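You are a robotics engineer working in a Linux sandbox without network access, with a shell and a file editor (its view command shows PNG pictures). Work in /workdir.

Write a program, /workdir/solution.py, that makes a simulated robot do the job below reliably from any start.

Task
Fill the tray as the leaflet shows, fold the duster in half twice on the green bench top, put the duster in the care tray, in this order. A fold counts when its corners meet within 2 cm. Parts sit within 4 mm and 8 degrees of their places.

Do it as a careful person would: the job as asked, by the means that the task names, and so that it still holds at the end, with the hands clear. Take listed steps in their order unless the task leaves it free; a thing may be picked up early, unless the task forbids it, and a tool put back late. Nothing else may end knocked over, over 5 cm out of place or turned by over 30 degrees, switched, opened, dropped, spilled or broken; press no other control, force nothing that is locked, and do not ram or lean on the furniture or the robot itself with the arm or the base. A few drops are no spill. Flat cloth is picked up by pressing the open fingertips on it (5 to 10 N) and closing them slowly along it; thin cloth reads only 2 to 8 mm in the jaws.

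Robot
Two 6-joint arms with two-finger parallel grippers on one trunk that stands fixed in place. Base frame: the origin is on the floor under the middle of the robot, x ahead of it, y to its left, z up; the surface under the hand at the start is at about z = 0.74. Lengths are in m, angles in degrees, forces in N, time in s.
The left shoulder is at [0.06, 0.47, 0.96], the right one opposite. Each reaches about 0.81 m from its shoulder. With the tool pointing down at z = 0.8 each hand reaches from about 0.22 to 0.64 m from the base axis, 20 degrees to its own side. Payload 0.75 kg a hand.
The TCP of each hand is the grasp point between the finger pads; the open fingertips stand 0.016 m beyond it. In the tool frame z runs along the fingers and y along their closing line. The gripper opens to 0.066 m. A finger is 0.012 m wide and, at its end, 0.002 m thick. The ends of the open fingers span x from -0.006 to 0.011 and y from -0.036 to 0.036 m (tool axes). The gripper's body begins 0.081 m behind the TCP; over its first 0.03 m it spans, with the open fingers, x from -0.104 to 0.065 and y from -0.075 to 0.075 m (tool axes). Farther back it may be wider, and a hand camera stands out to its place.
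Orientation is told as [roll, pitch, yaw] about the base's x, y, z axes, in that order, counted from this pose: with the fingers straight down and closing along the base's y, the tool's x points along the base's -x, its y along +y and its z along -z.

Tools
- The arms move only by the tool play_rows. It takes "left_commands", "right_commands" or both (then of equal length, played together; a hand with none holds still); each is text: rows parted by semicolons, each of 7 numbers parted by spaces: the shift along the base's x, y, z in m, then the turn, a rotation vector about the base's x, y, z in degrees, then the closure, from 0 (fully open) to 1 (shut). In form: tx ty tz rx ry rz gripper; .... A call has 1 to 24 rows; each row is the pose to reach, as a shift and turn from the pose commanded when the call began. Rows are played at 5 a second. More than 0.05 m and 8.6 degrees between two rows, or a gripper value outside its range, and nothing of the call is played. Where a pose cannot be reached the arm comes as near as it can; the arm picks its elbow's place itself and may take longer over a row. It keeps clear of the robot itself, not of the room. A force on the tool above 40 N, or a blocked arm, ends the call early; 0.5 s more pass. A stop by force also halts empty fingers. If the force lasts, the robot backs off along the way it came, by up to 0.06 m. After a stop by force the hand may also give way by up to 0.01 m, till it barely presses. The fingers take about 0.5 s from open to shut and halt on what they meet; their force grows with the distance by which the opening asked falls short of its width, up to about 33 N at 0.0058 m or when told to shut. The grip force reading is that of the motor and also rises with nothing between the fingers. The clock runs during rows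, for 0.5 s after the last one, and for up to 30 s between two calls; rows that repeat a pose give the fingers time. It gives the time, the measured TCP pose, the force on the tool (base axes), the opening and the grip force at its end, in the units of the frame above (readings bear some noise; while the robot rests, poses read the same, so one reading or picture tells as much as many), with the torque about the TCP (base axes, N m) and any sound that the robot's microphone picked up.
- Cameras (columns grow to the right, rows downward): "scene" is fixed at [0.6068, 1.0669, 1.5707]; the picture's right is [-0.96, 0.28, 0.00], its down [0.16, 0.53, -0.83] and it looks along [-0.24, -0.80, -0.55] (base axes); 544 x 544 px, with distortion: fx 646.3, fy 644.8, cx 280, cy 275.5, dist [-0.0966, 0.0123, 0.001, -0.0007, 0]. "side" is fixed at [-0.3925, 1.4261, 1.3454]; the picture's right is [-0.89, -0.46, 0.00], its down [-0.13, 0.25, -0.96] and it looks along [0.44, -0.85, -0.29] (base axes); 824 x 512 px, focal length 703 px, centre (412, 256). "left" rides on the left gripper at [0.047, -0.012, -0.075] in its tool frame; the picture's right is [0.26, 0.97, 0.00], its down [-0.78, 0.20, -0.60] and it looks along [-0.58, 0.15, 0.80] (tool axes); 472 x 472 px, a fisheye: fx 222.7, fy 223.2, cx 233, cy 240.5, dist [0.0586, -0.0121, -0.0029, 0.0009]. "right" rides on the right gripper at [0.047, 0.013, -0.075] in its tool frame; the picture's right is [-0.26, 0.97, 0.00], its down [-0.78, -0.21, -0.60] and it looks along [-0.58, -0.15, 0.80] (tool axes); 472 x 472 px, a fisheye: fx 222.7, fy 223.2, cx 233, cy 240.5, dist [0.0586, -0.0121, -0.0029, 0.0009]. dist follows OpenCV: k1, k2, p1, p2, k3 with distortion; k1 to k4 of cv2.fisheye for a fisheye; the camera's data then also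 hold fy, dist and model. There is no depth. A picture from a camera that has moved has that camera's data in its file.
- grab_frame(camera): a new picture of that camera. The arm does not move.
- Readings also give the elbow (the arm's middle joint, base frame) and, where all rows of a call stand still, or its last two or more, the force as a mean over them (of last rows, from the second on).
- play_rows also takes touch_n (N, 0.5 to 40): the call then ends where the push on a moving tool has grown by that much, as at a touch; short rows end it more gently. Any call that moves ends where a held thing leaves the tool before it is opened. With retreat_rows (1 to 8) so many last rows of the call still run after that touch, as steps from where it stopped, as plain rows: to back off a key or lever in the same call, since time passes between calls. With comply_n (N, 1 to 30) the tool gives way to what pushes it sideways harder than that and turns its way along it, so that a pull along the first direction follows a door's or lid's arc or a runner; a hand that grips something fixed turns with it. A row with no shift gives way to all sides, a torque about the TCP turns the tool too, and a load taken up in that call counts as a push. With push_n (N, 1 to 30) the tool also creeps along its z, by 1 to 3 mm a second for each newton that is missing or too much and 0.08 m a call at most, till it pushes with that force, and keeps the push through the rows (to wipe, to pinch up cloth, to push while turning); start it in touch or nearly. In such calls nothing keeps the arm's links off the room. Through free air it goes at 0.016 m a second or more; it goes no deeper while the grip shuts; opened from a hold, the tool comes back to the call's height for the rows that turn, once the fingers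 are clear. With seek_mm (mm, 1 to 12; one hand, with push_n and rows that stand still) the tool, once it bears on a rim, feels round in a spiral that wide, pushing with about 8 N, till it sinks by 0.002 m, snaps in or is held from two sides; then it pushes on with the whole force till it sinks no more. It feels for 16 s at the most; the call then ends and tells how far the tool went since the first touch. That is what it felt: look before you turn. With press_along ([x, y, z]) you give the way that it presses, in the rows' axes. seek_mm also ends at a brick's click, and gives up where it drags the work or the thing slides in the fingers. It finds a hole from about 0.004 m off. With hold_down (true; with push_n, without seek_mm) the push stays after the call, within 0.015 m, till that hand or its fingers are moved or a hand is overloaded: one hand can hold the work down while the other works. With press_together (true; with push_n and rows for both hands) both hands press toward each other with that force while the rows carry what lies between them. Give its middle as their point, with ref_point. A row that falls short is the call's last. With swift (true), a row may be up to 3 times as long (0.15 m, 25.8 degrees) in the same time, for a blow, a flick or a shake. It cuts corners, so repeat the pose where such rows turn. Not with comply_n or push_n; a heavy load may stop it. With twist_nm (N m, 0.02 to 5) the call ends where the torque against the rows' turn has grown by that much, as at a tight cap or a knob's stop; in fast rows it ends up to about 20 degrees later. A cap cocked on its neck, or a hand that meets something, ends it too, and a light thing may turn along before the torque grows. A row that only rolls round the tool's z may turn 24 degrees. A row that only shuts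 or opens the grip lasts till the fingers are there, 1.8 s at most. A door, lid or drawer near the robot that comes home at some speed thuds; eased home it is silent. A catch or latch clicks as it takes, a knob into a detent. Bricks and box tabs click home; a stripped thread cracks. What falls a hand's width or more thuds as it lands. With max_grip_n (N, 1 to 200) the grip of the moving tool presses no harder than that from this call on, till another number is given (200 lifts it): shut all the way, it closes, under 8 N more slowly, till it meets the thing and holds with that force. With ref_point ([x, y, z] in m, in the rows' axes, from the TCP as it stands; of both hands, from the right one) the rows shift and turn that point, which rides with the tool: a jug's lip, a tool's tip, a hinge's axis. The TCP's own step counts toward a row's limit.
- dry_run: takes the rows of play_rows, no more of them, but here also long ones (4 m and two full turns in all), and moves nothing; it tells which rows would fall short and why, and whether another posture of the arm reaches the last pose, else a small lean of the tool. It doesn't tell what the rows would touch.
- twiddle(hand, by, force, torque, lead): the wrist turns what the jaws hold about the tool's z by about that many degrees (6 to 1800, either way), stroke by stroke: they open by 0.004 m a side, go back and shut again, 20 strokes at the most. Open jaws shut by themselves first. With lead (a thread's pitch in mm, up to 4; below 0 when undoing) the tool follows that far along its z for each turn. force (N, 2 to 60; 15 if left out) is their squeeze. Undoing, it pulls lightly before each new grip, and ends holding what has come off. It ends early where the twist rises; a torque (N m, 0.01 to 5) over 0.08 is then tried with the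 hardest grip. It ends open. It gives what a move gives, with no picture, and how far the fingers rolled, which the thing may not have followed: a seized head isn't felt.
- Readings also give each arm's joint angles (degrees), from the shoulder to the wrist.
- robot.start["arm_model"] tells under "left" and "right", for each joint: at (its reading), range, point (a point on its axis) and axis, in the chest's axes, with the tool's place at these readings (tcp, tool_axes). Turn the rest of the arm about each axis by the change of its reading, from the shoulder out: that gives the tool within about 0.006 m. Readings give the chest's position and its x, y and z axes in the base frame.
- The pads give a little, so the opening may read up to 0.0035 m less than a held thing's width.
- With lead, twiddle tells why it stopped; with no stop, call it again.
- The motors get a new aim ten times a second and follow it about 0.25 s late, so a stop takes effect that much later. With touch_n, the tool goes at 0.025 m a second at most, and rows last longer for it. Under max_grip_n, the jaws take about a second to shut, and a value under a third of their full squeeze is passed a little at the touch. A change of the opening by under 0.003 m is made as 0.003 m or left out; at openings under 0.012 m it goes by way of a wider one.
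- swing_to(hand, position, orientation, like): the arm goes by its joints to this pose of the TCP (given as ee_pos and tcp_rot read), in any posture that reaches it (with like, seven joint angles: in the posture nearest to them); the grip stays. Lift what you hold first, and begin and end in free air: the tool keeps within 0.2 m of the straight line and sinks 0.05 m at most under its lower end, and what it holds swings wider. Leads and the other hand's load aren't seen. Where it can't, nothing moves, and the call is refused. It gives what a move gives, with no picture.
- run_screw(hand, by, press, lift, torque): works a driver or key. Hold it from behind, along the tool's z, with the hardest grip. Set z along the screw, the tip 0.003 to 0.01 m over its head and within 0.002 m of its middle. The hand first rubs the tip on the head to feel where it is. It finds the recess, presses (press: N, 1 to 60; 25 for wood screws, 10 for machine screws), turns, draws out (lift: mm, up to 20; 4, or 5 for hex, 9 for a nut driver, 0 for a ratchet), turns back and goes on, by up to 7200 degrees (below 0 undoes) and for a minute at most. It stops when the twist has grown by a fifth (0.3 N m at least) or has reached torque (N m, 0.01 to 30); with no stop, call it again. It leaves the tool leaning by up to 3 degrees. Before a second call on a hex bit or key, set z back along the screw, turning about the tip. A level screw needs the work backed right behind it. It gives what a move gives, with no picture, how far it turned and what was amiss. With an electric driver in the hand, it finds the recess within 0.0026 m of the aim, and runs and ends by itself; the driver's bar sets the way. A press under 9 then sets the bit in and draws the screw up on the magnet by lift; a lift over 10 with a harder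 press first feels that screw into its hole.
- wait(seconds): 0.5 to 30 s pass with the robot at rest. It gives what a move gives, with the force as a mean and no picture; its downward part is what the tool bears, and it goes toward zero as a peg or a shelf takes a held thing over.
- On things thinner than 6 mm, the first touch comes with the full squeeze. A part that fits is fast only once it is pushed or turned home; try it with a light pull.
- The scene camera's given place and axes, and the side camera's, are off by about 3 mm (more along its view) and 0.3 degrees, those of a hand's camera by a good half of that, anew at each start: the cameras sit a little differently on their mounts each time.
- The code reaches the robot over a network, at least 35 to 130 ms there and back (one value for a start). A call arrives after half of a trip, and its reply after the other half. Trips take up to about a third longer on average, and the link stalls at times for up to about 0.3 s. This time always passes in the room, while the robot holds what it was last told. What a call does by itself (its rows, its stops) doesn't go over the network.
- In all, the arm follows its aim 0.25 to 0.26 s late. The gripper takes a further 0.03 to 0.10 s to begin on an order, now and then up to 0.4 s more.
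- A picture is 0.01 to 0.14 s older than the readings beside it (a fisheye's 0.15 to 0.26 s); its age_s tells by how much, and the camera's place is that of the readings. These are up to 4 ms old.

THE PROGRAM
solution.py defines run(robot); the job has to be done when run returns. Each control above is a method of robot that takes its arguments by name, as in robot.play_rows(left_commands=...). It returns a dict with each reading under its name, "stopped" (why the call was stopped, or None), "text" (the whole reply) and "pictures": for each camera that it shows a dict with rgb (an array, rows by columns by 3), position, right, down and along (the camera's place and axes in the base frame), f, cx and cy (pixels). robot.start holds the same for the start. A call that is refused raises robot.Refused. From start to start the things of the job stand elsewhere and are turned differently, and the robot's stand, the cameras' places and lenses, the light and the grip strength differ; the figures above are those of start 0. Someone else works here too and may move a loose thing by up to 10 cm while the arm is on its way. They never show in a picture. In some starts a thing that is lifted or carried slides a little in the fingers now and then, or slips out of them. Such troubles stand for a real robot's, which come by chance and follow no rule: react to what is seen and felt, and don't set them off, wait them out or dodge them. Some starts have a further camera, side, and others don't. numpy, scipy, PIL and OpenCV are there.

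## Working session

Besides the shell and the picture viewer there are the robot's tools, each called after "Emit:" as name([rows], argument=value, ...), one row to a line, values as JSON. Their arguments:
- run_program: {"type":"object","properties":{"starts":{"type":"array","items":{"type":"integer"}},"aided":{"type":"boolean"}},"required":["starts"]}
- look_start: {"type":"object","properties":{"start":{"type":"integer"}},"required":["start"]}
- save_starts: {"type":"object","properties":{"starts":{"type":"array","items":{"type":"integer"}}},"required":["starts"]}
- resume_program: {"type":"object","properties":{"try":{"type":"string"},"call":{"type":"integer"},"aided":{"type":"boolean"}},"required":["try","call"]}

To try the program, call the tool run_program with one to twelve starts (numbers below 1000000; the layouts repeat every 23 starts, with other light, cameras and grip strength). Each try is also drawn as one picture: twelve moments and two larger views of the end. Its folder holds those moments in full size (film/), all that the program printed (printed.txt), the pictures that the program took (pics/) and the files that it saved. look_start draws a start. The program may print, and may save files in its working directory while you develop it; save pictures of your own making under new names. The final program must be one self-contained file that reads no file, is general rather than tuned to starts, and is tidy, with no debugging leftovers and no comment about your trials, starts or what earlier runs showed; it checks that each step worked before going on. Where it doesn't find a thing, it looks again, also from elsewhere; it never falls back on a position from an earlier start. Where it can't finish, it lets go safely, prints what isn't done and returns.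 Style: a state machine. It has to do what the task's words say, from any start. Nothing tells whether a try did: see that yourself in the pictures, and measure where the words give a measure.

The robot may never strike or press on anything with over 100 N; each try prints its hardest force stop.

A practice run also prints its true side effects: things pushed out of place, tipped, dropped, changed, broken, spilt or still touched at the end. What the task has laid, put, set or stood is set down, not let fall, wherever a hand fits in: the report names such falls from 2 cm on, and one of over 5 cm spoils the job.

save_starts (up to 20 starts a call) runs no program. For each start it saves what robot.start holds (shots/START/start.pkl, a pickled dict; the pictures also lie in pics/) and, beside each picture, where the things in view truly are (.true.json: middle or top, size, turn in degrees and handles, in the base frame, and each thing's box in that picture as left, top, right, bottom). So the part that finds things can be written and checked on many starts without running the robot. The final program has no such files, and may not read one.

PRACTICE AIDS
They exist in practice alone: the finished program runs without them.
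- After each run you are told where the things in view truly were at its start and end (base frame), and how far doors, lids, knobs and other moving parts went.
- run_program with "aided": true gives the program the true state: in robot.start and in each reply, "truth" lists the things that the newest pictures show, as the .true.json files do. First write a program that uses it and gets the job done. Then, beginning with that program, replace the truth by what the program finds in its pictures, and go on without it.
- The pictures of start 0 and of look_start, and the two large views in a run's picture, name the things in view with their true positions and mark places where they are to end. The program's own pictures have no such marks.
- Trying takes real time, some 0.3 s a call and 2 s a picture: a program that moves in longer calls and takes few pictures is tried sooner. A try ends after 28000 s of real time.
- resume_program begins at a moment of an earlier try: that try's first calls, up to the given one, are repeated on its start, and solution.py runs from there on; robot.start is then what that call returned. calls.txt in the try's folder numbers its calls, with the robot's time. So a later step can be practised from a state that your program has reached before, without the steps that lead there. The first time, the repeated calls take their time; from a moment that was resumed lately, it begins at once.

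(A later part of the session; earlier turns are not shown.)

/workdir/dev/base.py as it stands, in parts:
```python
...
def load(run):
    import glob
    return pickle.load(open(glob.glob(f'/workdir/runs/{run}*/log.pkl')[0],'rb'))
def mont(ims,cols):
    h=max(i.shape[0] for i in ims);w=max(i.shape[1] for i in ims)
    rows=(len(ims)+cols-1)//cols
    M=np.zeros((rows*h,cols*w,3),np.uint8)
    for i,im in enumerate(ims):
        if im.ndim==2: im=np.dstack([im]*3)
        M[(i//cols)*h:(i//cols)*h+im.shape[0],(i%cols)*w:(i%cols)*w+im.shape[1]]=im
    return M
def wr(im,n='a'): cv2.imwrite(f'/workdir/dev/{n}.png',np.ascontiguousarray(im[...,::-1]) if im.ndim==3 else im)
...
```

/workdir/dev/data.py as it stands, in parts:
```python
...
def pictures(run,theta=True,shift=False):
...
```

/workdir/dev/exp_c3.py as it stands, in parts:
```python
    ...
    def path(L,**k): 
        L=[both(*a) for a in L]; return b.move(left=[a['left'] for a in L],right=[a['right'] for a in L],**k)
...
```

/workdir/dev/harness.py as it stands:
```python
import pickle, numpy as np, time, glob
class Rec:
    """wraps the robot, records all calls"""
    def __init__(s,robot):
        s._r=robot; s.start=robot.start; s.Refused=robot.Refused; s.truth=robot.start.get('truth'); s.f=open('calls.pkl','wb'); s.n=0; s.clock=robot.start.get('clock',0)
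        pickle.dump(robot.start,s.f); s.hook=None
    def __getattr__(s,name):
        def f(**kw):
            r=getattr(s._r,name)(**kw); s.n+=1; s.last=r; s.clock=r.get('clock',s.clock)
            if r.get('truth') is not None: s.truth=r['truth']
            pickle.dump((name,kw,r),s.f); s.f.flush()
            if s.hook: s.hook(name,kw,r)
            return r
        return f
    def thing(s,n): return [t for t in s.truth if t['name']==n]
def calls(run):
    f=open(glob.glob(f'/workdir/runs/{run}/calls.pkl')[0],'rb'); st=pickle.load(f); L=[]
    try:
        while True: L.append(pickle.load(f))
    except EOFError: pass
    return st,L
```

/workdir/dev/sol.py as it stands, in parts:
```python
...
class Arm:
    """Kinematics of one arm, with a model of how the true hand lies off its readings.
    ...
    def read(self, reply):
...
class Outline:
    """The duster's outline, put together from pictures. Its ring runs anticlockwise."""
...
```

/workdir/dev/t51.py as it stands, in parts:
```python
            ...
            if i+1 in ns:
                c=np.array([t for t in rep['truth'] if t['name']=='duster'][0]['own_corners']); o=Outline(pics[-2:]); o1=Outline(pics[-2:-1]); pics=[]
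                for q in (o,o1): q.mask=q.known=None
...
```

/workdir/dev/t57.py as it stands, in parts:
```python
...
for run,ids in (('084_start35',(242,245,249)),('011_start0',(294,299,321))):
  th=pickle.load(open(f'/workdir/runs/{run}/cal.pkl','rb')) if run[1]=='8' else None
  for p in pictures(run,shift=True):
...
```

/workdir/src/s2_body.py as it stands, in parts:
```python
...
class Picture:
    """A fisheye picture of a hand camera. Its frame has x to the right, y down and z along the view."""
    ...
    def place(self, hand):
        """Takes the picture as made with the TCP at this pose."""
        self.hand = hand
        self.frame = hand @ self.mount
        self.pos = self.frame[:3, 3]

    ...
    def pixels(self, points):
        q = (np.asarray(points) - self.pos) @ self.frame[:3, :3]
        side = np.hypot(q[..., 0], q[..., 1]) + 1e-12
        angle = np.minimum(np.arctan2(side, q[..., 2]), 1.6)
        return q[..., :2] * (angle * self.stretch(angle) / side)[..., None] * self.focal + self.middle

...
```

View /workdir/dev/a.png

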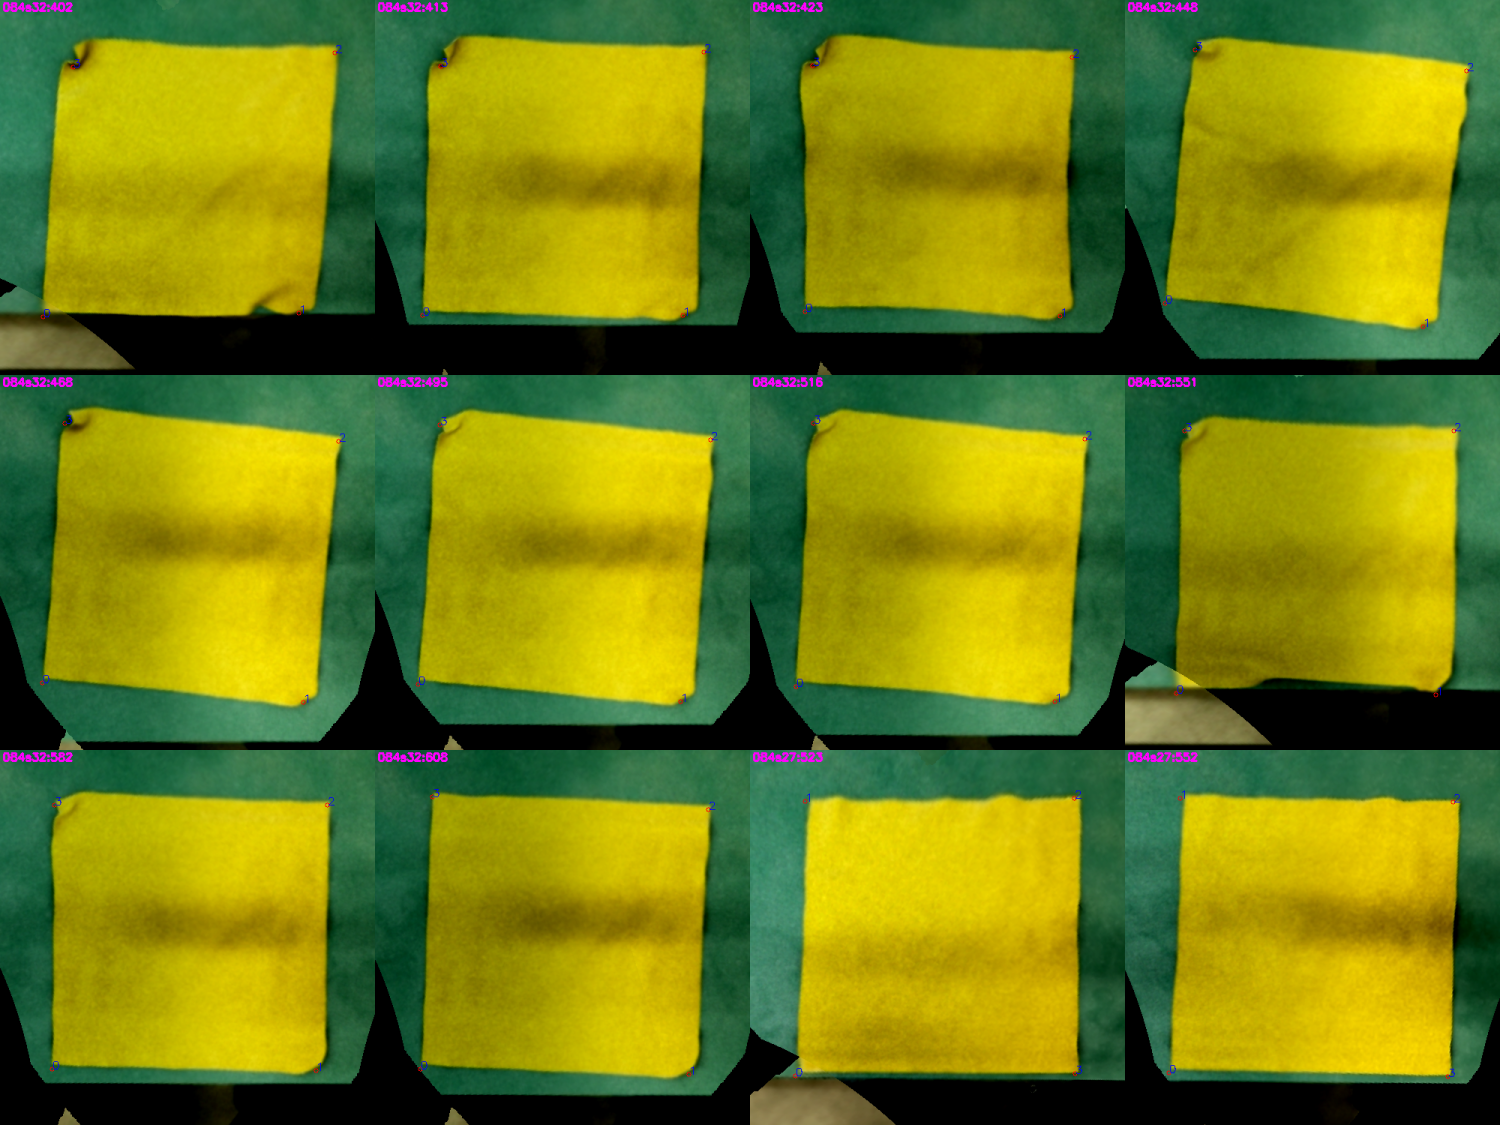

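```bash
cd /workdir/dev; H=0.26 python t43.py 084s30:269 084s30:290 084s30:304 084s30:330 084s30:355 084s30:381 084s24:501 084s24:519; grep "press\|pinch left\|pinch right\|stroke" ../runs/084_start30/log.txt | head -16; grep "press\|pinch left\|pinch right\|stroke" ../runs/084_start35/log.txt | tail -8
```

```text
272 411    press [514. 344.]25/0
279 428    stroke 7.7
281 430    pinch left 2.8 [510. 346. 758.] GAPS 10:82
293 455    press [304. 114.]-87/0
299 472    stroke 0.0
307 486    press [384. 229.]-29/0
319 506    stroke 8.1
321 507    pinch left 3.1 [381. 231. 759.] GAPS 21:89 32:28
333 533    press [415.  81.]-127/0
344 549    stroke 1.9
346 550    pinch left 1.9 [411.  86. 748.] GAPS 21:58 32:86
358 575    press [301. 128.]-58/0
370 598    stroke 6.5
372 599    pinch left 2.5 [299. 135. 756.] GAPS 21:85 30:61
383 620    press [378. 239.]8/0 [464.  54.]37/24
391 642    stroke 2.2 6.8
626 927    pinch left 1.5 [394.  66. 758.] right 2.2 [404. -55. 761.] GAPS 21:9 30:7
639 949    press [281.  51.]-131/0
644 958    stroke 0.0
652 971    press [291.  63.]-137/0
657 985    stroke 5.6
665 998    press [283. -53.]-31/0
678 1024    stroke 5.2
680 1026    pinch left 1.9 [283. -48. 743.] GAPS 10:44 20:39 21:12 30:3 31:44 32:39
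```

View /workdir/dev/a.png

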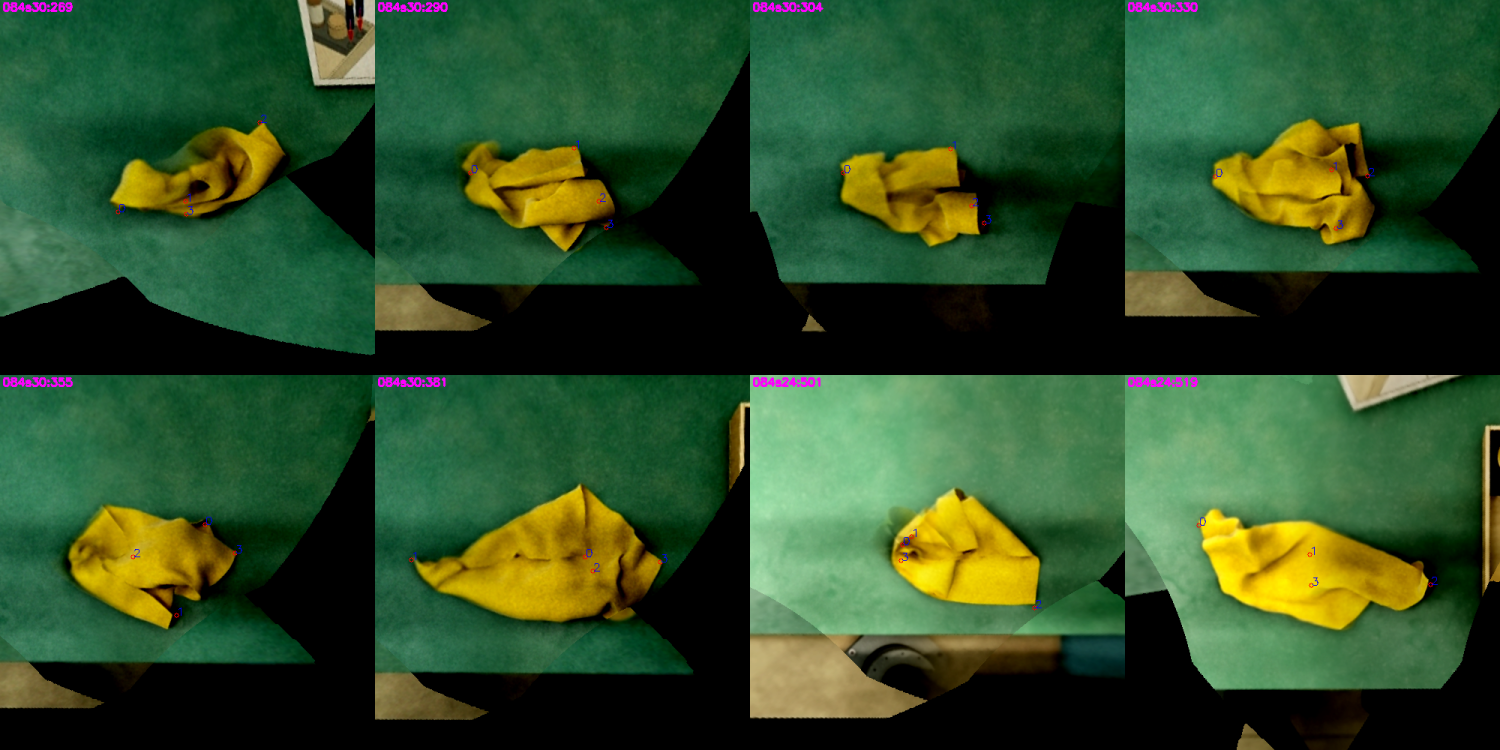

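```bash
cd /workdir/dev; cat > t59.py <<'E'
from data import *
from base import mont,wr
ims=[]; run='084_start32'; th=pickle.load(open(f'/workdir/runs/{run}/cal.pkl','rb'))
for p in pictures(run,shift=True):
    p.arm.errors=th[p.arm.side][0]; p.place(p.arm.pose)
    if p.i in (401,402,412,413,447,448,467,468,581,582,607,608):
        c=np.array([t for t in p.truth if t['name']=='duster'][0]['own_corners']); k=3 if p.arm.side=='left' else 1
        u=p.pixels(c[k]).astype(int); h=32
        im=np.pad(p.rgb.astype(np.uint8),((h,h),(h,h),(0,0)))[u[1]:u[1]+2*h,u[0]:u[0]+2*h]
        im=cv2.resize(im,(250,250),interpolation=cv2.INTER_CUBIC); cv2.putText(im,'%d c%d z%.0f'%(p.i,k,c[k,2]*1e3),(3,20),0,0.6,(255,0,255),2); ims.append(im)
wr(mont(ims[::2]+ims[1::2],6))
E
python t59.py; cat > t60.py <<'E'
"""bluntness of the corners of flat states"""
from data import *
import re,os
np.set_printoptions(precision=0,suppress=True,linewidth=200)
for d in sorted(glob.glob('/workdir/runs/084_*')+glob.glob('/workdir/runs/080_*')):
    run=os.path.basename(d)
    if not os.path.exists(d+'/cal.pkl'): continue
    ids=[int(l.split()[0]) for l in open(d+'/log.txt') if ' look area' in l and float(l.split()[4])>0.95]
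    th=pickle.load(open(d+'/cal.pkl','rb')); st,L=calls(run); arms={h:Arm(h,st) for h in('left','right')}
    for h,(e,c) in th.items(): arms[h].errors,arms[h].camera_shift=e,c
    out=[]; pics=[]
    for i,(n,k,r) in enumerate(L):
        if 'left_ee_pos' in r:
            for a in arms.values(): a.read(r)
        if i+2 in ids or i+1 in ids:
            pics.append(Picture(r['pictures'][k['camera']],arms[k['camera']]))
            if i+1 in ids:
                o=Outline(pics); pics=[]; out.append('%d:%s'%(i,''.join('%3.0f'%x for x in np.linalg.norm(o.corners-o.points,axis=1)*1e3)))
    print(run,' | '.join(out))
E
python t60.py
```

```text
080_start1 162:  3  6  5  5 | 172:  2  3  3  5 | 385:  7  8 15  4 | 396:  7  8 11  2 | 406:  3  7 11  3
080_start12 227:  4  6  3  2
080_start16 
080_start18 344:  1 21 12  8 | 355:  2 26  9  7 | 390:  3  4  4  3 | 400:  1  7  3  3
080_start2 249:  4  9  2  3 | 260:  3  8  4  2 | 270:  4  8  3  1 | 281:  4  7  3  1 | 310:  3  4  4  2
080_start20 231:  2  5 12  4 | 241:  3  6 14  2 | 271:  4  6 11  2 | 281:  3  6  7  2 | 458:  5 10  2  6 | 490:  9  6  7  4
080_start21 369:  3 14  9  7 | 379:  2 18  6  3 | 389:  0 19  4  1 | 399:  3 19  4  1 | 434:  5 21  5  6 | 497:  5 20  4 13 | 507:  3 21  4  9 | 517:  0 21  2  3 | 528:  2 21  2  3
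080_start22 205:  1  3 11  6 | 240:  5 12  4  8 | 249:  2 11  3  2 | 491:  6  5  9  5 | 501:  6  4  7  4 | 510:  6  4  6  6
080_start4 
080_start5 110:  1  5 10  5 | 154:  3  6  3  4 | 406:  3 10  6 12 | 417:  2  8  3  9
080_start6 110:  6  8 10  7 | 121:  5  5  5  3 | 131:  4  3  2  4
080_start7 265:  7 28  5  5 | 276:  6 28  4  2 | 303:  5  6 12  3 | 320:  5  7  5  3 | 350:  4 12 10  3 | 361:  5 19  7  2
084_start24 386:  3 13 12  7 | 396:  3  3  5  7
084_start25 396:  4  4  4  2 | 406:  3  5  2  1 | 416:  3  6  4  3 | 592:  7 14  4  1 | 602:  2  8  5  0
084_start26 442:  5  9 15  5
084_start27 523:  3  3  4  5 | 534:  4  3  3  4 | 545:  4  2  3  3 | 552:  3  2  3  4 | 581:  3  4  4  3 | 591:  3  5  3  3
084_start28 369:  8 12  3  6 | 566:  3  3 36  6
084_start29 617:  4  2  4  8
084_start30 461:  5 13  8  4 | 472:  9 15 13  4 | 481:  5 17 11  3 | 513:  3  9  2  6
084_start32 402:  9  3 17  9 | 413: 12  3 22  2 | 423: 10  1 27  3 | 448: 10  6 11  2 | 458: 14  3 12  2 | 468: 13  3 11  1 | 495: 14  4 16  2 | 506: 15  2 13  2 | 516: 12  2 16  2 | 551: 15  3 13  4 | 561:  8  3 14  3 | 572: 12  2 12  4 | 582: 11  3 12  2 | 608: 12  3  5  3
084_start34 603:  5  3  5  7 | 613:  5  3  3  6
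084_start35 531:  9  4 11  4 | 542: 10  3 13  3 | 569:  5  3  4  2
```

View /workdir/dev/a.png

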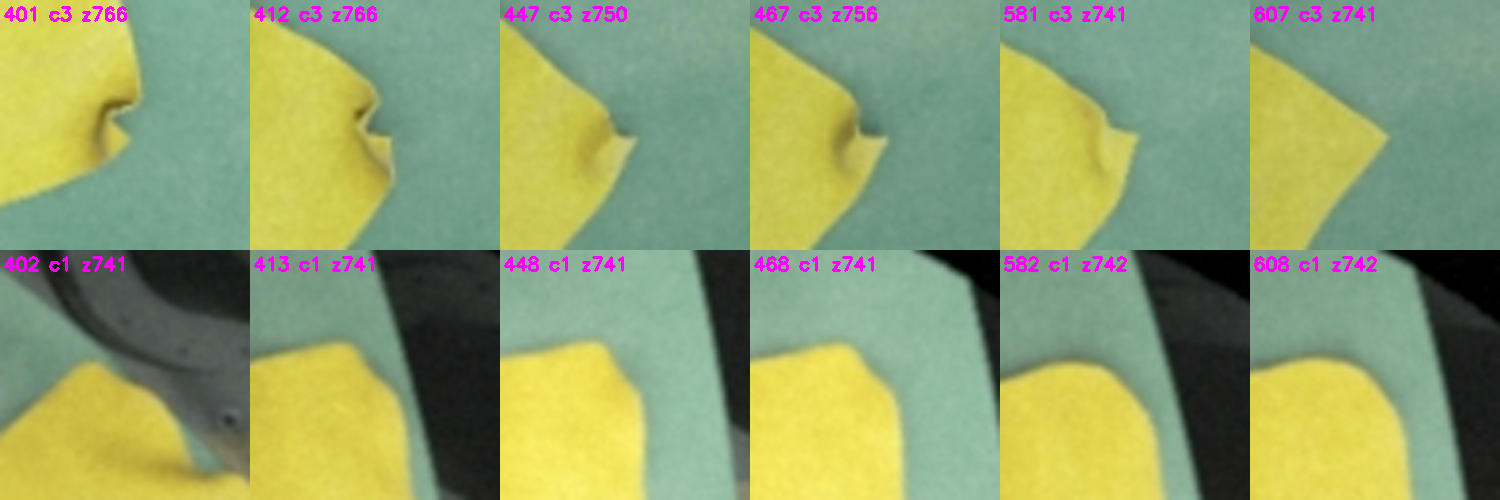

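```bash
cd /workdir; wc -l src/*.py; cat src/s4b_handling.py
```

```text
   218 src/s1_core.py
   215 src/s1b_shapes.py
   459 src/s2_body.py
   195 src/s3_site.py
   131 src/s3b_outline.py
   413 src/s4_parts.py
   149 src/s4b_handling.py
   352 src/s5_cloth.py
    45 src/s9_main.py
  2177 total


# ---------------------------------------------------------------- hands on cloth

FINGERTIPS = pose([0.0035, 0, TIP])   # the point between the fingers' ends, in the tool's frame
DOWN = [0, 0, -1]


def fingertips(arm):
    return (arm.pose @ FINGERTIPS)[:3, 3]


def over(spot, yaw, lean=0.0, toward=None):
    """The TCP pose that has the fingertips at this spot."""
    return tool(spot, yaw, lean, toward) @ inverse(FINGERTIPS)


def clash(one, other):
    """Whether the grippers' bodies would touch in these two poses."""
    low, high = np.array([-0.104, -0.075, -0.14]), np.array([0.065, 0.075, -0.081])
    box = np.stack(np.meshgrid(*np.linspace(low, high, 6).T), axis=-1).reshape(-1, 3)
    points = apply(inverse(one) @ other, box)
    return bool(((points > low - 0.01) & (points < high + 0.01)).all(axis=1).any())


class Handling:
    """The ways in which the fingers work on cloth that lies on the bench."""

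    PUSH = 10

    def __init__(self, body):
        self.body, self.misses = body, 0

    def press(self, hands, opening, push=PUSH):
        """Sets the fingertips on the cloth, both hands at once so that neither drags it from under the other."""
        body = self.body
        body.go({arm: [raised(arm.pose, 0.08), (shifted(hand, UP * 0.06), opening), shifted(hand, UP * 0.03)]
                 for arm, hand in hands.items()}, rest=1)
        for arm, hand in hands.items():
            body.come_down(arm, shifted(hand, UP * 0.016), within=0.0012, tries=4)
        body.shift({arm: [UP * (hand[2, 3] - arm.pos[2]) * share for share in (0.3, 0.6, 0.8, 1)] for arm, hand in hands.items()})
        self.level(hands, push)

    def level(self, arms, push):
        """Rolls each pressing hand till the torque shows that its two fingers share the load."""
        def roll(arm):
            return np.degrees(np.arcsin(arm.pose[2, 1]))

        axes = {arm: unit(np.cross(arm.pose[:3, 1], UP)) for arm in arms}
        steps = {arm: np.clip(-roll(arm), -8, 8) for arm in arms}
        for _ in range(8):
            self.body.shift({arm: [np.r_[0, 0, 0, axes[arm] * steps[arm]]] * 3 for arm in arms}, push_n=push, press_along=DOWN)
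            pressing = {arm: arm.force[2] > push - 3 for arm in arms}
            for arm in arms:
                uneven = -(arm.torque @ axes[arm]) / (max(arm.force[2], 3) * (arm.width / 2 + 0.003))
                side = np.sign(uneven) * (abs(uneven) > 0.4 and pressing[arm] and arm.width > 0.025)
                steps[arm] = -side * np.clip(side * roll(arm), 0.3, 8)
            if all(pressing.values()) and not any(steps.values()):
                break

    def stroke(self, arms, opening, push, drift=None):
        """Takes the fingers slowly to an opening while they press; each hand may drift by some step meanwhile."""
        for _ in range(3):
            count = int(max(abs(opening - arm.width) for arm in arms) / 0.008) + 1
            rows = {arm: [(shifted(arm.reading, share * (drift[arm] if drift else 0)), arm.width + share * (opening - arm.width))
                          for share in np.r_[np.arange(1, count + 1) / count, 1]] for arm in arms}
            if not self.body.play(rows, push_n=push, press_along=DOWN):
                break
            drift = None

    def bear(self, arms, push, rows):
        self.body.shift({arm: [np.zeros(3)] * rows for arm in arms}, push_n=push, press_along=DOWN)

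    def pinch(self, hands, opening, push=PUSH, neat=False):
        """Gathers a ridge of cloth between the fingers and lifts it a little. A neat ridge is a single, thin one.

        The joints' friction can pass for a push, so each miss makes the next pinch firmer."""
        push = min(push + 3 * self.misses, 20)
        self.press(hands, opening, push)
        self.stroke(hands, 0, push)
        for _ in range(2 * neat):
            if any(arm.width > 0.004 for arm in hands):
                self.bear(hands, 2, 4)
            if all(arm.width < 0.004 for arm in hands):
                break
            self.bear(hands, push, 4)
            self.stroke(hands, opening, push)
            self.stroke(hands, 0, push)
        self.lift(hands, 0.03)
        self.misses = 0 if all(self.holds(arm) for arm in hands) else self.misses + 1
        if self.misses:
            raise Setback("the fingers missed the duster")

    def lift(self, arms, height):
        self.body.shift({arm: [UP * h for h in np.linspace(0, height, int(height / 0.02) + 2)[1:]] for arm in arms})

    @staticmethod
    def holds(arm):
        return 0.0005 < arm.width < 0.025

    def carry(self, paths, **options):
        self.body.go(paths, **{"step": 0.02, "rest": 1, **options})
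        if not all(self.holds(arm) for arm in paths):
            raise Setback("the duster slipped out of the fingers")

    def stretch(self, most):
        """Draws the hands apart till the cloth between them is taut, or to the most it can be; gives the span then."""
        left, right = self.body.arms
        for _ in range(5):
            across = fingertips(left) - fingertips(right)
            slack = most - dist(across, 0)
            if slack < 0.003 or (right.force - left.force) @ unit(across) > 15:
                break
            steps = np.outer(np.linspace(0, slack / 2 + 0.001, int(slack / 0.016) + 3)[1:], unit(across))
            self.body.shift({left: steps, right: -steps}, touch_n=7)
        return dist(fingertips(left), fingertips(right))

    def release(self, arms, opening=0.04, away=np.zeros(3)):
        """Opens the fingers and takes them up; on the way they may tip the ridge over that they held."""
        self.body.grip({arm: opening for arm in arms}, rest=2)
        self.body.shift({arm: [UP * h + away * min(h, 0.03) for h in (0.008, 0.016, 0.028, 0.05, 0.08)] for arm in arms})

    def draw_apart(self, hands, length):
        """Draws the cloth longer between the shut fingertips of both hands."""
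        body, (one, other) = self.body, hands
        body.go({arm: [raised(arm.pose, 0.1), (shifted(hand, UP * 0.06), 0.004), shifted(hand, UP * 0.015)] for arm, hand in hands.items()}, rest=1)
        body.shift({arm: [(hand[:3, 3] - arm.pos) * share for share in (0.5, 1)] for arm, hand in hands.items()})
        self.bear(hands, 8, 5)
        across = fingertips(one) - fingertips(other)
        for _ in range(4):
            slack = length + dist(across, 0) - dist(fingertips(one), fingertips(other))
            if slack < 0.002:
                break
            steps = np.outer([0.3, 0.6, 1, 1], unit(across) * slack / 2)
            body.shift({one: steps, other: -steps}, push_n=8, press_along=DOWN)
        self.lift(hands, 0.06)

    def slide(self, arm, middle, target, turned):
        """Shifts and turns lying cloth under the open fingertips."""
        self.press({arm: over(middle, arm.azimuth(middle) - turned / 2, 24)}, FULL_OPEN)
        goal = nudged(arm.pose, np.r_[(target - fingertips(arm))[:2], 0, 0, 0, turned])
        for _ in range(6):
            miss = offset(arm.pose, goal) * [1, 1, 0, 0, 0, 1]
            if dist(miss[:2], 0) < 0.012 and abs(miss[5]) < 5:
                break
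            share = 1 / max(1, abs(miss[5]) / 45, dist(miss[:2], 0) / 0.12)
            self.body.move({arm: [nudged(arm.pose, miss * share * s) for s in (0.33, 0.67, 1)]}, step=0.012, swing=5, push_n=self.PUSH, press_along=DOWN)
            self.level([arm], self.PUSH)
        self.lift([arm], 0.06)
```

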